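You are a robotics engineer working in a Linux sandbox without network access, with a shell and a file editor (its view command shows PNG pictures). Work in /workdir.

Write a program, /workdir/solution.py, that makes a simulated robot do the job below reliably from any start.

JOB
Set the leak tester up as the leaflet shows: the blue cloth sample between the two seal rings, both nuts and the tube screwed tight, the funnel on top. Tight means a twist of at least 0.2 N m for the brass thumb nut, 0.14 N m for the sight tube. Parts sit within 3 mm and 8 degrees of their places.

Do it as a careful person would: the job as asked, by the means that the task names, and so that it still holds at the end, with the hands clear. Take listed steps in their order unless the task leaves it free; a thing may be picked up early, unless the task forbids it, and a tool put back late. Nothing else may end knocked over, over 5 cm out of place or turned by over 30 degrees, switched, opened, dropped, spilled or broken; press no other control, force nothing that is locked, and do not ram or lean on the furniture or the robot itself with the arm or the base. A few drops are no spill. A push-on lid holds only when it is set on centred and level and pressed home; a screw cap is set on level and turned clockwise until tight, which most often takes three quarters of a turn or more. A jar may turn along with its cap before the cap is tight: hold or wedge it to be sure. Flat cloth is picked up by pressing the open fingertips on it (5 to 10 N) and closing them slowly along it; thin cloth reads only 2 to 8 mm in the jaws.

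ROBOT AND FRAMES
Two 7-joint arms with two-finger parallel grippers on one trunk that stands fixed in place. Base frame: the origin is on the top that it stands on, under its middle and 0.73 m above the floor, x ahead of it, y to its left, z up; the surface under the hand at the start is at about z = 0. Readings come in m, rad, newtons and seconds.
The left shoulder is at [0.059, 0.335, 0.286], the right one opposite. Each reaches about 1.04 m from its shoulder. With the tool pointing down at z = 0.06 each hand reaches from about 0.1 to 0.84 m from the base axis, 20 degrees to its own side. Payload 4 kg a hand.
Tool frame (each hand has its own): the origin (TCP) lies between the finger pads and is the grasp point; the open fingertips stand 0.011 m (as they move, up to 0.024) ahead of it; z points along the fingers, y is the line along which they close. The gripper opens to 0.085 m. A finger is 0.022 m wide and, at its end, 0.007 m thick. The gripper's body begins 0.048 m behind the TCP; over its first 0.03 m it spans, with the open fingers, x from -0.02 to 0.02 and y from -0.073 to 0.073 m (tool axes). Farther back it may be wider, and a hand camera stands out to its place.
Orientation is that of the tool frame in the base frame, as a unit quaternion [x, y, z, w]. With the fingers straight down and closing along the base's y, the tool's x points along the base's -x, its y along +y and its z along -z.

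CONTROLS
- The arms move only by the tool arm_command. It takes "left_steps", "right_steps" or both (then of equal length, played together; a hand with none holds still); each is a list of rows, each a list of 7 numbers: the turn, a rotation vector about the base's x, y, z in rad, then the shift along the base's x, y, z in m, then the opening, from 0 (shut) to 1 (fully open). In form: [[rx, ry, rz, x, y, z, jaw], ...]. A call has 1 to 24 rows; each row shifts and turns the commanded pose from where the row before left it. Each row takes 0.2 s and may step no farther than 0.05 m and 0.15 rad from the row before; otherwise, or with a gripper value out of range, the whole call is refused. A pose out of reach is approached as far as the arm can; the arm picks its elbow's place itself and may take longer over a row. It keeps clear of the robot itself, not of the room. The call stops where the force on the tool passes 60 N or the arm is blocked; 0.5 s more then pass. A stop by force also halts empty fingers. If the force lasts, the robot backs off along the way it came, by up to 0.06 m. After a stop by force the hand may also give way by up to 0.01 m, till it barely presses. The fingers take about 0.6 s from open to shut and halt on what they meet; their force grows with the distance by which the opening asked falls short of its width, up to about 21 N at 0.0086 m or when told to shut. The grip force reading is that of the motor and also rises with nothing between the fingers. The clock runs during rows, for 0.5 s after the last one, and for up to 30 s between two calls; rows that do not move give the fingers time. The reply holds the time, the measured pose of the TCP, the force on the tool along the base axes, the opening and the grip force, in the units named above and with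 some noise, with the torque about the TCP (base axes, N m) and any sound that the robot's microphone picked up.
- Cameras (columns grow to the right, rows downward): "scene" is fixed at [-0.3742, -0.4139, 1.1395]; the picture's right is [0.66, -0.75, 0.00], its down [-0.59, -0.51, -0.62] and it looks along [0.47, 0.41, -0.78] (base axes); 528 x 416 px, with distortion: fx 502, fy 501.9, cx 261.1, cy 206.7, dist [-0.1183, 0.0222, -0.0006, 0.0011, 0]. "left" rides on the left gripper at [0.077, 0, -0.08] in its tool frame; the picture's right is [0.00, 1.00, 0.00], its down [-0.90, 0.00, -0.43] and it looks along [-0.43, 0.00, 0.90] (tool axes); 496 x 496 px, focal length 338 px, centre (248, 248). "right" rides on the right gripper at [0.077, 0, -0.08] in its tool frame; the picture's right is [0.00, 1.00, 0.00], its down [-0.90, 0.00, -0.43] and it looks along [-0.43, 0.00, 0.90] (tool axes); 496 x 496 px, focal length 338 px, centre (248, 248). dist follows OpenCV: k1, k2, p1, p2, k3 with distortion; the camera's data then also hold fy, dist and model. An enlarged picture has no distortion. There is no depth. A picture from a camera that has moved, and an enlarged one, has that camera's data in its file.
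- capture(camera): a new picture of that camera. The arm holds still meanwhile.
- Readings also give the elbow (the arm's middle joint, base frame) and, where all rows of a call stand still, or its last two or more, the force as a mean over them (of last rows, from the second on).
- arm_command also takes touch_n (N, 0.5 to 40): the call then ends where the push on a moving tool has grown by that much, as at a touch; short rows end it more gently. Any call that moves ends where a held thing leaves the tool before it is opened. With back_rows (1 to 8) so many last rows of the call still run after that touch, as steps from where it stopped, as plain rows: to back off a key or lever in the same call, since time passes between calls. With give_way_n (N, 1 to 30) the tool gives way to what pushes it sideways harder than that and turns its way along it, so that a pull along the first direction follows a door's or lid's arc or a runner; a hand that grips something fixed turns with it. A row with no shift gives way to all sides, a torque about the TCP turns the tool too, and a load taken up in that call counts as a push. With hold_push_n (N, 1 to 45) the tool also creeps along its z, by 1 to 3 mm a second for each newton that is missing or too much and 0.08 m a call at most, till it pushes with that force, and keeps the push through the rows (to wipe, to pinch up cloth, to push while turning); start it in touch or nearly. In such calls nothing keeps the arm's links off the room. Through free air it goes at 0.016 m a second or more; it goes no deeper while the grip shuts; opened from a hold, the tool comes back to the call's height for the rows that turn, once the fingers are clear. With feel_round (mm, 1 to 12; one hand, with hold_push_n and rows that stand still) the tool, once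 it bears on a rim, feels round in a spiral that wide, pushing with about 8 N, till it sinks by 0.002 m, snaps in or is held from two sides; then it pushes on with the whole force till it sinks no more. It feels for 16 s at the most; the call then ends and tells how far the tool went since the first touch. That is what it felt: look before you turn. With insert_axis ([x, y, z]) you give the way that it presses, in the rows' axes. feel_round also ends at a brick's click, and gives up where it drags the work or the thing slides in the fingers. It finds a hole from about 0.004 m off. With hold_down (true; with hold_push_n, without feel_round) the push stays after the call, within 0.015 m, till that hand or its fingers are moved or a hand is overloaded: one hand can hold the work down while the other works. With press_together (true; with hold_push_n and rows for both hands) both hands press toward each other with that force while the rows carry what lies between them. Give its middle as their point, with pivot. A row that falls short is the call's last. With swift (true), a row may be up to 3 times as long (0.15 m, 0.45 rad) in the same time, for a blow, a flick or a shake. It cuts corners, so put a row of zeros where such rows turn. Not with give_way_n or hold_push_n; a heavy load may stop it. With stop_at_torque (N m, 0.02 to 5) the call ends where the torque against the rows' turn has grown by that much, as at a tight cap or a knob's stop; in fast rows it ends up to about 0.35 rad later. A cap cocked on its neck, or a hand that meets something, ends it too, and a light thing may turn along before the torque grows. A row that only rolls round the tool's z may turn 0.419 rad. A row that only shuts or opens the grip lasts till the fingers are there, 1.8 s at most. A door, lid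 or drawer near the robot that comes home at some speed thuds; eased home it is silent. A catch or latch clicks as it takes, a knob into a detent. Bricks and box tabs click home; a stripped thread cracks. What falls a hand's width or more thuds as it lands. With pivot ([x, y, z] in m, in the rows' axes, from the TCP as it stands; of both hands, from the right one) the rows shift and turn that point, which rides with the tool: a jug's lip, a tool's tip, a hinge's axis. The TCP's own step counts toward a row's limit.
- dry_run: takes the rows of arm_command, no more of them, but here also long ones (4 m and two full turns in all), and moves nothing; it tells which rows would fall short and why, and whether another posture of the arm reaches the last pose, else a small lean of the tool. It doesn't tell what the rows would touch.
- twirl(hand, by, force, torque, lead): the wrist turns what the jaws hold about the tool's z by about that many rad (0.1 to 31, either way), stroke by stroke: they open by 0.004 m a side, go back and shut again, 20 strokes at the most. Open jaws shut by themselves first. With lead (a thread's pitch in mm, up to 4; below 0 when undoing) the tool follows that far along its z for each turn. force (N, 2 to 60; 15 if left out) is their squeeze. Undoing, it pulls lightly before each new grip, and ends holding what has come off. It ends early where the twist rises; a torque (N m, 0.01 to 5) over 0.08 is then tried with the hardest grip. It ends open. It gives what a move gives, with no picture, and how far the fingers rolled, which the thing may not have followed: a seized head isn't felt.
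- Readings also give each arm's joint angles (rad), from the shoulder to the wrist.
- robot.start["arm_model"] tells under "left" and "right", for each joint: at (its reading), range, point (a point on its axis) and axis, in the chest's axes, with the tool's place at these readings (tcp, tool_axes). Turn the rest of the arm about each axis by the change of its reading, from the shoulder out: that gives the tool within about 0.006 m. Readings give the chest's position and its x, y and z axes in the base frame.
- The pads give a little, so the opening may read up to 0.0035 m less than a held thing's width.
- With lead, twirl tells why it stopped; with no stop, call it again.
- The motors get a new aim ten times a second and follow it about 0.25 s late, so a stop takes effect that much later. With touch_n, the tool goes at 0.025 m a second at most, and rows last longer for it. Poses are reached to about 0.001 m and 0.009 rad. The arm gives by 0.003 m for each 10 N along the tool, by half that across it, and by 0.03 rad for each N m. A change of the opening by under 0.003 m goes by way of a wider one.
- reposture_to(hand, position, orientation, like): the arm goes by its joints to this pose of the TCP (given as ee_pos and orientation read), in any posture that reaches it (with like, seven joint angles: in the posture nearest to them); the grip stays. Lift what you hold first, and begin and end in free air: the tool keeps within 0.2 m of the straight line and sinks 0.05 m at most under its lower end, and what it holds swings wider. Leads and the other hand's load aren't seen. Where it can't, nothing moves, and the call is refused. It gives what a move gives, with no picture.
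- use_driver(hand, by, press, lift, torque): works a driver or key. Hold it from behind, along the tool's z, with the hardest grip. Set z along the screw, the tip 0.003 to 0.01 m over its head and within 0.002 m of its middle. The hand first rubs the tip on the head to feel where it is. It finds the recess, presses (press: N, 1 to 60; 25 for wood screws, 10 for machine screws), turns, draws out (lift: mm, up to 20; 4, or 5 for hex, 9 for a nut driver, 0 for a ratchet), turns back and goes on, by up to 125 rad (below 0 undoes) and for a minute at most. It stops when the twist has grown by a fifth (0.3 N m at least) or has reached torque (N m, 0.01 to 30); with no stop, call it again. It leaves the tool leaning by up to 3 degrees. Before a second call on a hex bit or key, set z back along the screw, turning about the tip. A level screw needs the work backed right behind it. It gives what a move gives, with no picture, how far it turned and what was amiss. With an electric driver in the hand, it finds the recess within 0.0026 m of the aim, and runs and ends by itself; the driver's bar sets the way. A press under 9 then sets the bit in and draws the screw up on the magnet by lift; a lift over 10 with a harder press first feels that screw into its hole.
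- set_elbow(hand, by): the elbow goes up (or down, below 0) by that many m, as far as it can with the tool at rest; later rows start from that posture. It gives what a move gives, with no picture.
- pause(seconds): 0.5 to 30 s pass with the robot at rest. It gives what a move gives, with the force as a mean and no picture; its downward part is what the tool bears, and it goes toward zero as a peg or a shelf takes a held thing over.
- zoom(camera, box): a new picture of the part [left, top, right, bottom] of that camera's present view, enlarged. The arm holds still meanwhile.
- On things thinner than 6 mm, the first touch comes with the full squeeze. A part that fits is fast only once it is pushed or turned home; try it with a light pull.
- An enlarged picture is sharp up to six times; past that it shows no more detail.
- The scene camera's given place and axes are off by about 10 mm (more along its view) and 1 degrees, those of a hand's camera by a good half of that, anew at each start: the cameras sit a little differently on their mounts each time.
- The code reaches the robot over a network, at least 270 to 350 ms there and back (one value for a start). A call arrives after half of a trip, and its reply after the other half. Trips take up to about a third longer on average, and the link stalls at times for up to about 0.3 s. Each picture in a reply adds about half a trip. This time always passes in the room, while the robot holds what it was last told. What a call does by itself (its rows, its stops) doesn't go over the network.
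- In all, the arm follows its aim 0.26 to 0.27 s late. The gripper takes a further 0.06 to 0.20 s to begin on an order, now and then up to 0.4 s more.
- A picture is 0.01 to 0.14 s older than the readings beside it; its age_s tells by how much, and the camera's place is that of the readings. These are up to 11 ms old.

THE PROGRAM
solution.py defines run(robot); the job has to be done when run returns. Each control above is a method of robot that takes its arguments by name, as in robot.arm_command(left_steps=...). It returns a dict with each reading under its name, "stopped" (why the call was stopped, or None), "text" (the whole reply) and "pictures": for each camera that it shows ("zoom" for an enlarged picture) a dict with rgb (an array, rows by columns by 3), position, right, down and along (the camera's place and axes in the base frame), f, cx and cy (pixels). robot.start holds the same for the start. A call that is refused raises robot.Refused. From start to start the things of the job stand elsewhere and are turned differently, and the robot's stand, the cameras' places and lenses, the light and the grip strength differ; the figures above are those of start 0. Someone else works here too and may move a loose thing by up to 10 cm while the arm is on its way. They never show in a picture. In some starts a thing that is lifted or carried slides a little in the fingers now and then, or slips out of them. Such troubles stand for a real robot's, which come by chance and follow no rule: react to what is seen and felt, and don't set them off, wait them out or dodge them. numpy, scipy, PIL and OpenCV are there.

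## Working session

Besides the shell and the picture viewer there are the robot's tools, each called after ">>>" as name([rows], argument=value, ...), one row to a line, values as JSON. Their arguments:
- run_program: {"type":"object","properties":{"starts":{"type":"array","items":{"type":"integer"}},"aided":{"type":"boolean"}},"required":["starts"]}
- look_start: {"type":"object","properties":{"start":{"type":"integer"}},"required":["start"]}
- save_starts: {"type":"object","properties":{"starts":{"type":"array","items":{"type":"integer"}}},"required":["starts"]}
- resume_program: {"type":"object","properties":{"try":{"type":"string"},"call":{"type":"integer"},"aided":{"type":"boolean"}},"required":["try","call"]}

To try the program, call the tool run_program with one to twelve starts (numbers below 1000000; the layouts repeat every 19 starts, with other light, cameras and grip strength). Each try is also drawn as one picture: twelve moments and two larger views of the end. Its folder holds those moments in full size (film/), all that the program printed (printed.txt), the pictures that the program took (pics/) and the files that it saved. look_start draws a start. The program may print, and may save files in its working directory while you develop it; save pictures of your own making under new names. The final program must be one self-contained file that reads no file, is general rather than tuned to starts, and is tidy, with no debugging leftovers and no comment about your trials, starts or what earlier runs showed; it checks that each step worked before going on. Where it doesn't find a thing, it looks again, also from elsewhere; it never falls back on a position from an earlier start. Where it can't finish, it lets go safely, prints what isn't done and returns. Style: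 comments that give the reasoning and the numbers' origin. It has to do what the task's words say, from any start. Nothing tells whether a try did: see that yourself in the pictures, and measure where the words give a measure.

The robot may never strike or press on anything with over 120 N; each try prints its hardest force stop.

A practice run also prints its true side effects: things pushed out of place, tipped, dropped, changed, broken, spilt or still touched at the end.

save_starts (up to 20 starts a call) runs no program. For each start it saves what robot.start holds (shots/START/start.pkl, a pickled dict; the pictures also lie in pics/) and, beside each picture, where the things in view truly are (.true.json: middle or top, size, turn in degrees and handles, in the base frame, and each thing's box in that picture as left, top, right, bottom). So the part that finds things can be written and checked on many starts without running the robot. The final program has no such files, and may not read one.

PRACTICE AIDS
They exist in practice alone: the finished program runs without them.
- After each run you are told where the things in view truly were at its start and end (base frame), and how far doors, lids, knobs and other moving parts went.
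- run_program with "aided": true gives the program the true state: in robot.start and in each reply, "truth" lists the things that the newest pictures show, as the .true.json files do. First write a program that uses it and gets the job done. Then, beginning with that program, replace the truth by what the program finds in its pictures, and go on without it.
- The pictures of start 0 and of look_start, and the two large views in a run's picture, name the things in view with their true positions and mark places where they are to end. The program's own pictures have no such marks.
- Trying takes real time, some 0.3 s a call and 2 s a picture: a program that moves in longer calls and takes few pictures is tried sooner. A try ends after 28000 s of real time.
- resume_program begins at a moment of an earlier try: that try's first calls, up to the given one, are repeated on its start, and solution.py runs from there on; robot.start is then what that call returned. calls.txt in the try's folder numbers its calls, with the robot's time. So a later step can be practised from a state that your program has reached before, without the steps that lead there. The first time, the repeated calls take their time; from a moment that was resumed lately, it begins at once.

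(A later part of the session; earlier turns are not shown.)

>>> run_program(starts=[157,158,159,160,161,162,163,164,165,166])

```text
start 157: the program ran to its end; ended at 1660 s after 602 calls; force stops 0; side effects: none; picture: runs/030_start157/film.png
truly, at the start (base frame, m): tester base middle [0.243, 0.128, 0.049], turned -81.0 degrees; drip cup middle [0.447, -0.099, 0.013], turned -99.0 degrees; spacer post middle [0.132, 0.238, 0.02], turned -64.0 degrees; spacer post middle [0.195, 0.309, 0.02], turned -174.0 degrees; pinned plate middle [0.335, 0.358, 0.011], turned -97.0 degrees; seal ring middle [0.284, -0.1, 0.019], turned -107.0 degrees; seal ring middle [0.243, -0.234, 0.019], turned -107.0 degrees; sample hoop middle [0.263, -0.167, 0.019], turned -107.0 degrees; socket plate middle [0.465, 0.374, 0.011], turned 41.0 degrees; funnel middle [0.308, -0.284, 0.03], turned -59.0 degrees; brass thumb nut middle [0.462, 0.139, 0.007], turned 60.0 degrees; brass thumb nut middle [0.478, 0.243, 0.007], turned -175.0 degrees; sight tube middle [0.383, -0.004, 0.015], turned 163.0 degrees; parts board middle [0.298, -0.178, 0.014], turned -107.0 degrees; tester leaflet middle [0.619, 0.03, 0.133], turned -90.0 degrees
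truly, at the end (base frame, m): tester base middle [0.243, 0.128, 0.049], turned -81.0 degrees; pinned plate middle [0.243, 0.127, 0.066], turned 99.0 degrees; sample hoop middle [0.242, 0.129, 0.071], turned -113.0 degrees; socket plate middle [0.243, 0.127, 0.089], turned -81.0 degrees; funnel middle [0.243, 0.127, 0.234], turned -36.0 degrees; brass thumb nut middle [0.252, 0.069, 0.095], turned -4.0 degrees; brass thumb nut middle [0.234, 0.187, 0.094], turned 85.0 degrees; sight tube middle [0.243, 0.127, 0.158], turned 74.0 degrees
seal ring: the seal ring stops 2 mm above its place
seal ring: the seal ring stops 5 mm above its place
socket plate: the fingers closed to 20 mm and not on the socket plate
The leak tester is set up.

start 158: the program ran to its end; ended at 1943 s after 774 calls; force stops 0; side effects: none; picture: runs/030_start158/film.png
truly, at the start (base frame, m): tester base middle [0.197, 0.167, 0.049], turned -73.0 degrees; drip cup middle [0.275, 0.348, 0.013], turned 48.0 degrees; spacer post middle [0.355, 0.089, 0.02], turned 26.0 degrees; spacer post middle [0.344, 0.231, 0.02], turned 23.0 degrees; pinned plate middle [0.221, 0.496, 0.011], turned -115.0 degrees; seal ring middle [0.202, -0.083, 0.019], turned -82.0 degrees; seal ring middle [0.222, -0.221, 0.019], turned -82.0 degrees; sample hoop middle [0.212, -0.152, 0.019], turned -82.0 degrees; socket plate middle [0.068, 0.541, 0.011], turned -85.0 degrees; funnel middle [0.295, -0.229, 0.03], turned -162.0 degrees; brass thumb nut middle [0.354, 0.291, 0.007], turned -89.0 degrees; brass thumb nut middle [0.37, 0.348, 0.007], turned -100.0 degrees; sight tube middle [0.321, 0.048, 0.015], turned -178.0 degrees; tester leaflet middle [0.519, 0.13, 0.133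], turned -90.0 degrees; parts board middle [0.248, -0.147, 0.014], turned -82.0 degrees
truly, at the end (base frame, m): tester base middle [0.197, 0.167, 0.049], turned -73.0 degrees; pinned plate middle [0.197, 0.167, 0.066], turned -74.0 degrees; sample hoop middle [0.198, 0.167, 0.071], turned 10.0 degrees; socket plate middle [0.196, 0.167, 0.089], turned -74.0 degrees; funnel middle [0.197, 0.167, 0.234], turned -146.0 degrees; brass thumb nut middle [0.214, 0.109, 0.095], turned -144.0 degrees; brass thumb nut middle [0.179, 0.224, 0.095], turned -173.0 degrees; sight tube middle [0.196, 0.167, 0.158], turned 124.0 degrees
drip cup: the fingers are empty
The leak tester is set up.

start 159: the program ran to its end; ended at 1603 s after 578 calls; force stops 0; side effects: none; picture: runs/030_start159/film.png
truly, at the start (base frame, m): tester base middle [0.304, 0.138, 0.049], turned 123.0 degrees; drip cup middle [0.675, 0.275, 0.013], turned -77.0 degrees; spacer post middle [0.608, 0.184, 0.02], turned 175.0 degrees; spacer post middle [0.544, 0.185, 0.02], turned -135.0 degrees; pinned plate middle [0.596, 0.397, 0.011], turned -147.0 degrees; seal ring middle [0.128, -0.036, 0.019], turned -132.0 degrees; seal ring middle [0.034, -0.14, 0.019], turned -132.0 degrees; sample hoop middle [0.081, -0.088, 0.019], turned -132.0 degrees; socket plate middle [0.319, 0.46, 0.011], turned -120.0 degrees; funnel middle [0.105, -0.171, 0.034], turned -132.0 degrees; brass thumb nut middle [0.5, 0.13, 0.007], turned -168.0 degrees; brass thumb nut middle [0.528, 0.264, 0.007], turned -133.0 degrees; sight tube middle [0.366, -0.084, 0.015], turned 136.0 degrees; tester leaflet middle [0.518, -0.084, 0.133], turned -134.0 degrees
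truly, at the end (base frame, m): tester base middle [0.304, 0.138, 0.049], turned 123.0 degrees; drip cup middle [0.304, 0.138, 0.028], turned -119.0 degrees; spacer post middle [0.337, 0.087, 0.035], turned 150.0 degrees; spacer post middle [0.271, 0.188, 0.035], turned -102.0 degrees; pinned plate middle [0.304, 0.138, 0.066], turned 123.0 degrees; seal ring middle [0.304, 0.137, 0.066], turned -114.0 degrees; sample hoop middle [0.304, 0.138, 0.071], turned -99.0 degrees; socket plate middle [0.303, 0.137, 0.089], turned 123.0 degrees; funnel middle [0.305, 0.137, 0.234], turned -85.0 degrees; brass thumb nut middle [0.336, 0.088, 0.095], turned 166.0 degrees; brass thumb nut middle [0.271, 0.189, 0.094], turned 84.0 degrees; sight tube middle [0.303, 0.138, 0.158], turned 109.0 degrees; tester leaflet middle [0.518, -0.084, 0.133], turned -134.0 degrees; parts board middle [0.108, -0.113, 0.014], turned -132.0 degrees
sight tube: turning the sight tube: the arm has no room for the strokes
The leak tester is set up.

start 160: the program ran to its end; ended at 4436 s after 1473 calls; force stops 0; side effects: none; picture: runs/030_start160/film.png
truly, at the start (base frame, m): tester base middle [0.227, 0.062, 0.049], turned 16.0 degrees; drip cup middle [0.136, 0.209, 0.013], turned 97.0 degrees; spacer post middle [0.051, 0.253, 0.02], turned 106.0 degrees; spacer post middle [0.373, 0.218, 0.02], turned 15.0 degrees; pinned plate middle [0.294, 0.332, 0.011], turned -81.0 degrees; seal ring middle [0.211, -0.149, 0.019], turned -103.0 degrees; sample hoop middle [0.195, -0.217, 0.019], turned -103.0 degrees; socket plate middle [0.439, 0.469, 0.011], turned -114.0 degrees; funnel middle [0.257, -0.278, 0.034], turned -103.0 degrees; brass thumb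 nut middle [0.383, 0.061, 0.007], turned -157.0 degrees; brass thumb nut middle [0.304, 0.188, 0.007], turned -114.0 degrees; sight tube middle [0.299, -0.151, 0.078], turned -97.0 degrees; tester leaflet middle [0.519, 0.03, 0.133], turned -90.0 degrees; parts board middle [0.231, -0.225, 0.014], turned -103.0 degrees
truly, at the end (base frame, m): tester base middle [0.228, 0.07, 0.049], turned 21.0 degrees; spacer post middle [0.172, 0.05, 0.035], turned 22.0 degrees; pinned plate middle [0.227, 0.07, 0.066], turned -159.0 degrees; sample hoop middle [0.227, 0.069, 0.071], turned -98.0 degrees; socket plate middle [0.228, 0.071, 0.089], turned -159.0 degrees; funnel middle [0.257, -0.278, 0.034], turned -103.0 degrees; brass thumb nut middle [0.172, 0.049, 0.095], turned 177.0 degrees; brass thumb nut middle [0.284, 0.092, 0.095], turned 161.0 degrees; sight tube middle [0.623, 0.408, 0.015], turned 10.0 degrees
thumb nut: the thumb nut turns without getting tight
thumb nut: turning the thumb nut: the grip shut on nothing
thumb nut: turning the thumb nut: the grip shut on nothing
thumb nut: the thumb nut does not sit as it should
thumb nut: the thumb nut turns without getting tight
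thumb nut: the thumb nut turns without getting tight
sight tube: the sight tube stops 4 mm above its place
sight tube: the sight tube stops 3 mm above its place
sight tube: the sight tube stops 5 mm above its place
sight tube: the sight tube stops 3 mm above its place
sight tube: the sight tube stops 4 mm above its place
sight tube: the sight tube stops 3 mm above its place
sight tube: the sight tube stops 4 mm above its place
sight tube: the sight tube stops 3 mm above its place
sight tube: the sight tube stops 4 mm above its place
sight tube: turning the sight tube: the grip shut on nothing
sight tube: the sight tube is not where it was
sight tube: the sight tube is not where it was
sight tube: the sight tube is not where it was
sight tube: the sight tube is not where it was
sight tube: the sight tube is not where it was
sight tube: the sight tube is not where it was
sight tube: the sight tube is not where it was
sight tube: the sight tube is not where it was
sight tube: the sight tube is not where it was
sight tube: the sight tube is not where it was
sight tube: the sight tube is not where it was
sight tube: the sight tube is not where it was
sight tube: the sight tube is not where it was
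sight tube: the sight tube is not where it was
sight tube: the sight tube is not where it was
sight tube: the sight tube is not where it was
sight tube: the sight tube is not where it was
sight tube: the sight tube is not where it was
sight tube: the sight tube is not where it was
sight tube: the sight tube is not where it was
sight tube: the sight tube is not where it was
sight tube: the sight tube is not where it was
sight tube: the sight tube is not where it was
sight tube: the sight tube is not where it was
sight tube: the sight tube is not where it was
sight tube: the sight tube is not where it was
sight tube: the sight tube is not where it was
sight tube: the sight tube is not where it was
sight tube: the sight tube is not where it was
sight tube: the sight tube is not where it was
Stopped: the sight tube has failed 30 times
Not done: fit the funnel, tighten the sight tube

start 161: the program ran to its end; ended at 1623 s after 639 calls; force stops 0; side effects: none; picture: runs/030_start161/film.png
truly, at the start (base frame, m): tester base middle [0.219, 0.086, 0.049], turned 160.0 degrees; drip cup middle [0.155, 0.262, 0.013], turned -8.0 degrees; spacer post middle [0.282, 0.2, 0.02], turned -23.0 degrees; spacer post middle [0.246, 0.262, 0.02], turned 128.0 degrees; pinned plate middle [0.276, 0.393, 0.011], turned -112.0 degrees; seal ring middle [0.298, -0.098, 0.019], turned -99.0 degrees; seal ring middle [0.276, -0.236, 0.019], turned -99.0 degrees; sample hoop middle [0.287, -0.167, 0.019], turned -99.0 degrees; socket plate middle [0.434, 0.409, 0.011], turned -72.0 degrees; funnel middle [0.353, -0.223, 0.034], turned -99.0 degrees; brass thumb nut middle [0.384, 0.183, 0.007], turned -39.0 degrees; brass thumb nut middle [0.339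, 0.246, 0.007], turned -176.0 degrees; sight tube middle [0.326, 0.014, 0.015], turned 173.0 degrees; tester leaflet middle [0.526, 0.005, 0.133], turned -90.0 degrees; parts board middle [0.323, -0.172, 0.014], turned -99.0 degrees
truly, at the end (base frame, m): tester base middle [0.218, 0.086, 0.049], turned 160.0 degrees; drip cup middle [0.217, 0.086, 0.028], turned 17.0 degrees; pinned plate middle [0.219, 0.086, 0.066], turned 161.0 degrees; sample hoop middle [0.218, 0.085, 0.071], turned -120.0 degrees; socket plate middle [0.219, 0.085, 0.089], turned -20.0 degrees; funnel middle [0.218, 0.084, 0.234], turned -44.0 degrees; brass thumb nut middle [0.275, 0.065, 0.095], turned -101.0 degrees; brass thumb nut middle [0.162, 0.106, 0.094], turned -3.0 degrees; sight tube middle [0.219, 0.085, 0.158], turned 120.0 degrees
sight tube: the fingers are empty
The leak tester is set up.

start 162: the program ran to its end; ended at 1730 s after 670 calls; force stops 0; side effects: none; picture: runs/030_start162/film.png
truly, at the start (base frame, m): tester base middle [0.349, 0.223, 0.049], turned 76.0 degrees; drip cup middle [0.474, 0.18, 0.013], turned -71.0 degrees; spacer post middle [0.447, 0.505, 0.02], turned 54.0 degrees; spacer post middle [0.205, 0.182, 0.02], turned -153.0 degrees; pinned plate middle [0.178, 0.473, 0.011], turned 44.0 degrees; seal ring middle [0.233, -0.046, 0.019], turned -85.0 degrees; seal ring middle [0.246, -0.185, 0.019], turned -85.0 degrees; sample hoop middle [0.239, -0.116, 0.019], turned -85.0 degrees; socket plate middle [0.301, 0.644, 0.011], turned 23.0 degrees; funnel middle [0.315, -0.187, 0.031], turned -161.0 degrees; brass thumb nut middle [0.375, 0.479, 0.007], turned -166.0 degrees; brass thumb nut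 middle [0.494, 0.486, 0.007], turned -17.0 degrees; sight tube middle [0.233, 0.078, 0.015], turned -173.0 degrees; tester leaflet middle [0.619, 0.23, 0.133], turned -90.0 degrees; parts board middle [0.276, -0.112, 0.014], turned -85.0 degrees
truly, at the end (base frame, m): tester base middle [0.349, 0.224, 0.049], turned 76.0 degrees; drip cup middle [0.349, 0.223, 0.028], turned -114.0 degrees; spacer post middle [0.334, 0.166, 0.035], turned -166.0 degrees; pinned plate middle [0.349, 0.224, 0.066], turned -104.0 degrees; sample hoop middle [0.349, 0.224, 0.071], turned -50.0 degrees; socket plate middle [0.348, 0.223, 0.089], turned -104.0 degrees; funnel middle [0.348, 0.223, 0.234], turned -116.0 degrees; brass thumb nut middle [0.363, 0.282, 0.095], turned 128.0 degrees; brass thumb nut middle [0.335, 0.166, 0.095], turned 160.0 degrees; sight tube middle [0.348, 0.223, 0.158], turned -155.0 degrees; black elastic spool middle [0.33, -0.835, 0.026], turned -90.0 degrees
spacer post: the fingers are empty
pinned plate: the fingers are empty
The leak tester is set up.

start 163: the program ran to its end; ended at 1679 s after 646 calls; force stops 0; side effects: none; picture: runs/030_start163/film.png
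truly, at the start (base frame, m): tester base middle [0.233, 0.093, 0.049], turned -98.0 degrees; spacer post middle [0.107, -0.019, 0.02], turned 70.0 degrees; spacer post middle [0.021, 0.092, 0.02], turned 140.0 degrees; pinned plate middle [0.185, 0.341, 0.011], turned -117.0 degrees; seal ring middle [0.207, -0.093, 0.019], turned -93.0 degrees; seal ring middle [0.201, -0.232, 0.019], turned -93.0 degrees; sample hoop middle [0.204, -0.162, 0.019], turned -93.0 degrees; socket plate middle [0.455, 0.396, 0.011], turned 148.0 degrees; funnel middle [0.276, -0.211, 0.034], turned -93.0 degrees; brass thumb nut middle [0.29, 0.28, 0.007], turned -58.0 degrees; brass thumb nut middle [0.323, 0.334, 0.007], turned -90.0 degrees; sight tube middle [0.28, -0.121, 0.078], turned -93.0 degrees; tester leaflet middle [0.47, 0.065, 0.133], turned -91.0 degrees; parts board middle [0.241, -0.164, 0.014], turned -93.0 degrees
truly, at the end (base frame, m): tester base middle [0.232, 0.093, 0.049], turned -98.0 degrees; pinned plate middle [0.232, 0.093, 0.066], turned -98.0 degrees; sample hoop middle [0.232, 0.092, 0.071], turned -71.0 degrees; socket plate middle [0.232, 0.093, 0.089], turned 82.0 degrees; funnel middle [0.232, 0.093, 0.234], turned -70.0 degrees; brass thumb nut middle [0.224, 0.034, 0.095], turned -93.0 degrees; brass thumb nut middle [0.241, 0.153, 0.095], turned 175.0 degrees; sight tube middle [0.232, 0.093, 0.158], turned -65.0 degrees
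socket plate: the fingers are empty
thumb nut: the right hand finds no way to [0.29 0.28 0.08]
The leak tester is set up.

start 164: the program ran to its end; ended at 1637 s after 638 calls; force stops 0; side effects: none; picture: runs/030_start164/film.png
truly, at the start (base frame, m): tester base middle [0.242, 0.208, 0.049], turned -164.0 degrees; drip cup middle [0.483, 0.134, 0.013], turned -86.0 degrees; spacer post middle [0.346, 0.072, 0.02], turned -115.0 degrees; spacer post middle [0.422, 0.087, 0.02], turned 147.0 degrees; pinned plate middle [0.245, 0.393, 0.011], turned -169.0 degrees; seal ring middle [0.326, -0.072, 0.019], turned -128.0 degrees; seal ring middle [0.24, -0.183, 0.019], turned -128.0 degrees; sample hoop middle [0.283, -0.127, 0.019], turned -128.0 degrees; socket plate middle [0.498, 0.467, 0.011], turned -79.0 degrees; funnel middle [0.314, -0.208, 0.034], turned -128.0 degrees; brass thumb nut middle [0.429, 0.024, 0.007], turned -2.0 degrees; brass thumb nut middle [0.526, 0.217, 0.007], turned -91.0 degrees; sight tube middle [0.369, -0.137, 0.078], turned -128.0 degrees; tester leaflet middle [0.621, -0.048, 0.133], turned -90.0 degrees; parts board middle [0.312, -0.15, 0.014], turned -128.0 degrees
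truly, at the end (base frame, m): tester base middle [0.242, 0.209, 0.049], turned -164.0 degrees; spacer post middle [0.301, 0.226, 0.035], turned -114.0 degrees; pinned plate middle [0.242, 0.209, 0.066], turned -164.0 degrees; sample hoop middle [0.242, 0.21, 0.071], turned -141.0 degrees; socket plate middle [0.242, 0.209, 0.089], turned -164.0 degrees; funnel middle [0.242, 0.209, 0.234], turned -82.0 degrees; brass thumb nut middle [0.185, 0.192, 0.095], turned -54.0 degrees; brass thumb nut middle [0.3, 0.226, 0.095], turned 129.0 degrees; sight tube middle [0.242, 0.209, 0.158], turned -78.0 degrees
pinned plate: the fingers are empty
The leak tester is set up.

start 165: the program ran to its end; ended at 1563 s after 601 calls; force stops 0; side effects: none; picture: runs/030_start165/film.png
truly, at the start (base frame, m): tester base middle [0.297, 0.054, 0.049], turned 162.0 degrees; drip cup middle [0.188, 0.267, 0.013], turned 2.0 degrees; spacer post middle [0.283, 0.312, 0.02], turned -122.0 degrees; spacer post middle [0.365, 0.29, 0.02], turned -18.0 degrees; pinned plate middle [0.108, 0.46, 0.011], turned 3.0 degrees; seal ring middle [0.271, -0.133, 0.019], turned -73.0 degrees; seal ring middle [0.313, -0.266, 0.019], turned -73.0 degrees; sample hoop middle [0.292, -0.199, 0.019], turned -73.0 degrees; socket plate middle [0.373, 0.417, 0.011], turned -92.0 degrees; funnel middle [0.408, -0.284, 0.023], turned 46.0 degrees; brass thumb nut middle [0.409, 0.199, 0.007], turned -69.0 degrees; brass thumb nut middle [0.536, 0.38, 0.007], turned -18.0 degrees; sight tube middle [0.346, -0.088, 0.078], turned -138.0 degrees; tester leaflet middle [0.568, 0.127, 0.133], turned -89.0 degrees; parts board middle [0.327, -0.188, 0.014], turned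 -73.0 degrees
truly, at the end (base frame, m): tester base middle [0.297, 0.054, 0.049], turned 162.0 degrees; pinned plate middle [0.297, 0.054, 0.066], turned 162.0 degrees; sample hoop middle [0.298, 0.054, 0.071], turned -30.0 degrees; socket plate middle [0.297, 0.054, 0.089], turned 162.0 degrees; funnel middle [0.297, 0.055, 0.234], turned 162.0 degrees; brass thumb nut middle [0.354, 0.036, 0.095], turned -74.0 degrees; brass thumb nut middle [0.24, 0.073, 0.094], turned 33.0 degrees; sight tube middle [0.297, 0.054, 0.158], turned -120.0 degrees
socket plate: the fingers are empty
The leak tester is set up.

start 166: the program ran to its end; ended at 1551 s after 588 calls; force stops 0; side effects: none; picture: runs/030_start166/film.png
truly, at the start (base frame, m): tester base middle [0.342, 0.017, 0.049], turned 78.0 degrees; drip cup middle [0.193, 0.199, 0.013], turned -132.0 degrees; spacer post middle [0.548, 0.354, 0.02], turned -56.0 degrees; spacer post middle [0.605, 0.304, 0.02], turned 20.0 degrees; pinned plate middle [0.221, 0.363, 0.011], turned 82.0 degrees; seal ring middle [0.391, -0.157, 0.019], turned -115.0 degrees; seal ring middle [0.332, -0.284, 0.019], turned -115.0 degrees; sample hoop middle [0.362, -0.22, 0.019], turned -115.0 degrees; socket plate middle [0.446, 0.405, 0.011], turned -79.0 degrees; funnel middle [0.41, -0.292, 0.034], turned -115.0 degrees; brass thumb nut middle [0.376, 0.183, 0.007], turned 63.0 degrees; brass thumb nut middle [0.467, 0.272, 0.007], turned -21.0 degrees; sight tube middle [0.453, -0.185, 0.078], turned -91.0 degrees; tester leaflet middle [0.621, 0.054, 0.133], turned -90.0 degrees; parts board middle [0.395, -0.236, 0.014], turned -115.0 degrees
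truly, at the end (base frame, m): tester base middle [0.342, 0.017, 0.049], turned 79.0 degrees; drip cup middle [0.342, 0.016, 0.028], turned -158.0 degrees; spacer post middle [0.33, -0.042, 0.035], turned -112.0 degrees; pinned plate middle [0.342, 0.017, 0.066], turned 79.0 degrees; sample hoop middle [0.343, 0.017, 0.071], turned -111.0 degrees; socket plate middle [0.342, 0.017, 0.089], turned -101.0 degrees; funnel middle [0.341, 0.016, 0.234], turned -66.0 degrees; brass thumb nut middle [0.33, -0.042, 0.095], turned 3.0 degrees; sight tube middle [0.342, 0.017, 0.158], turned -67.0 degrees
The leak tester is set up.
```

```bash
cd /workdir && cmp solution.py old/final_030.py && echo same
```

```text
same
```

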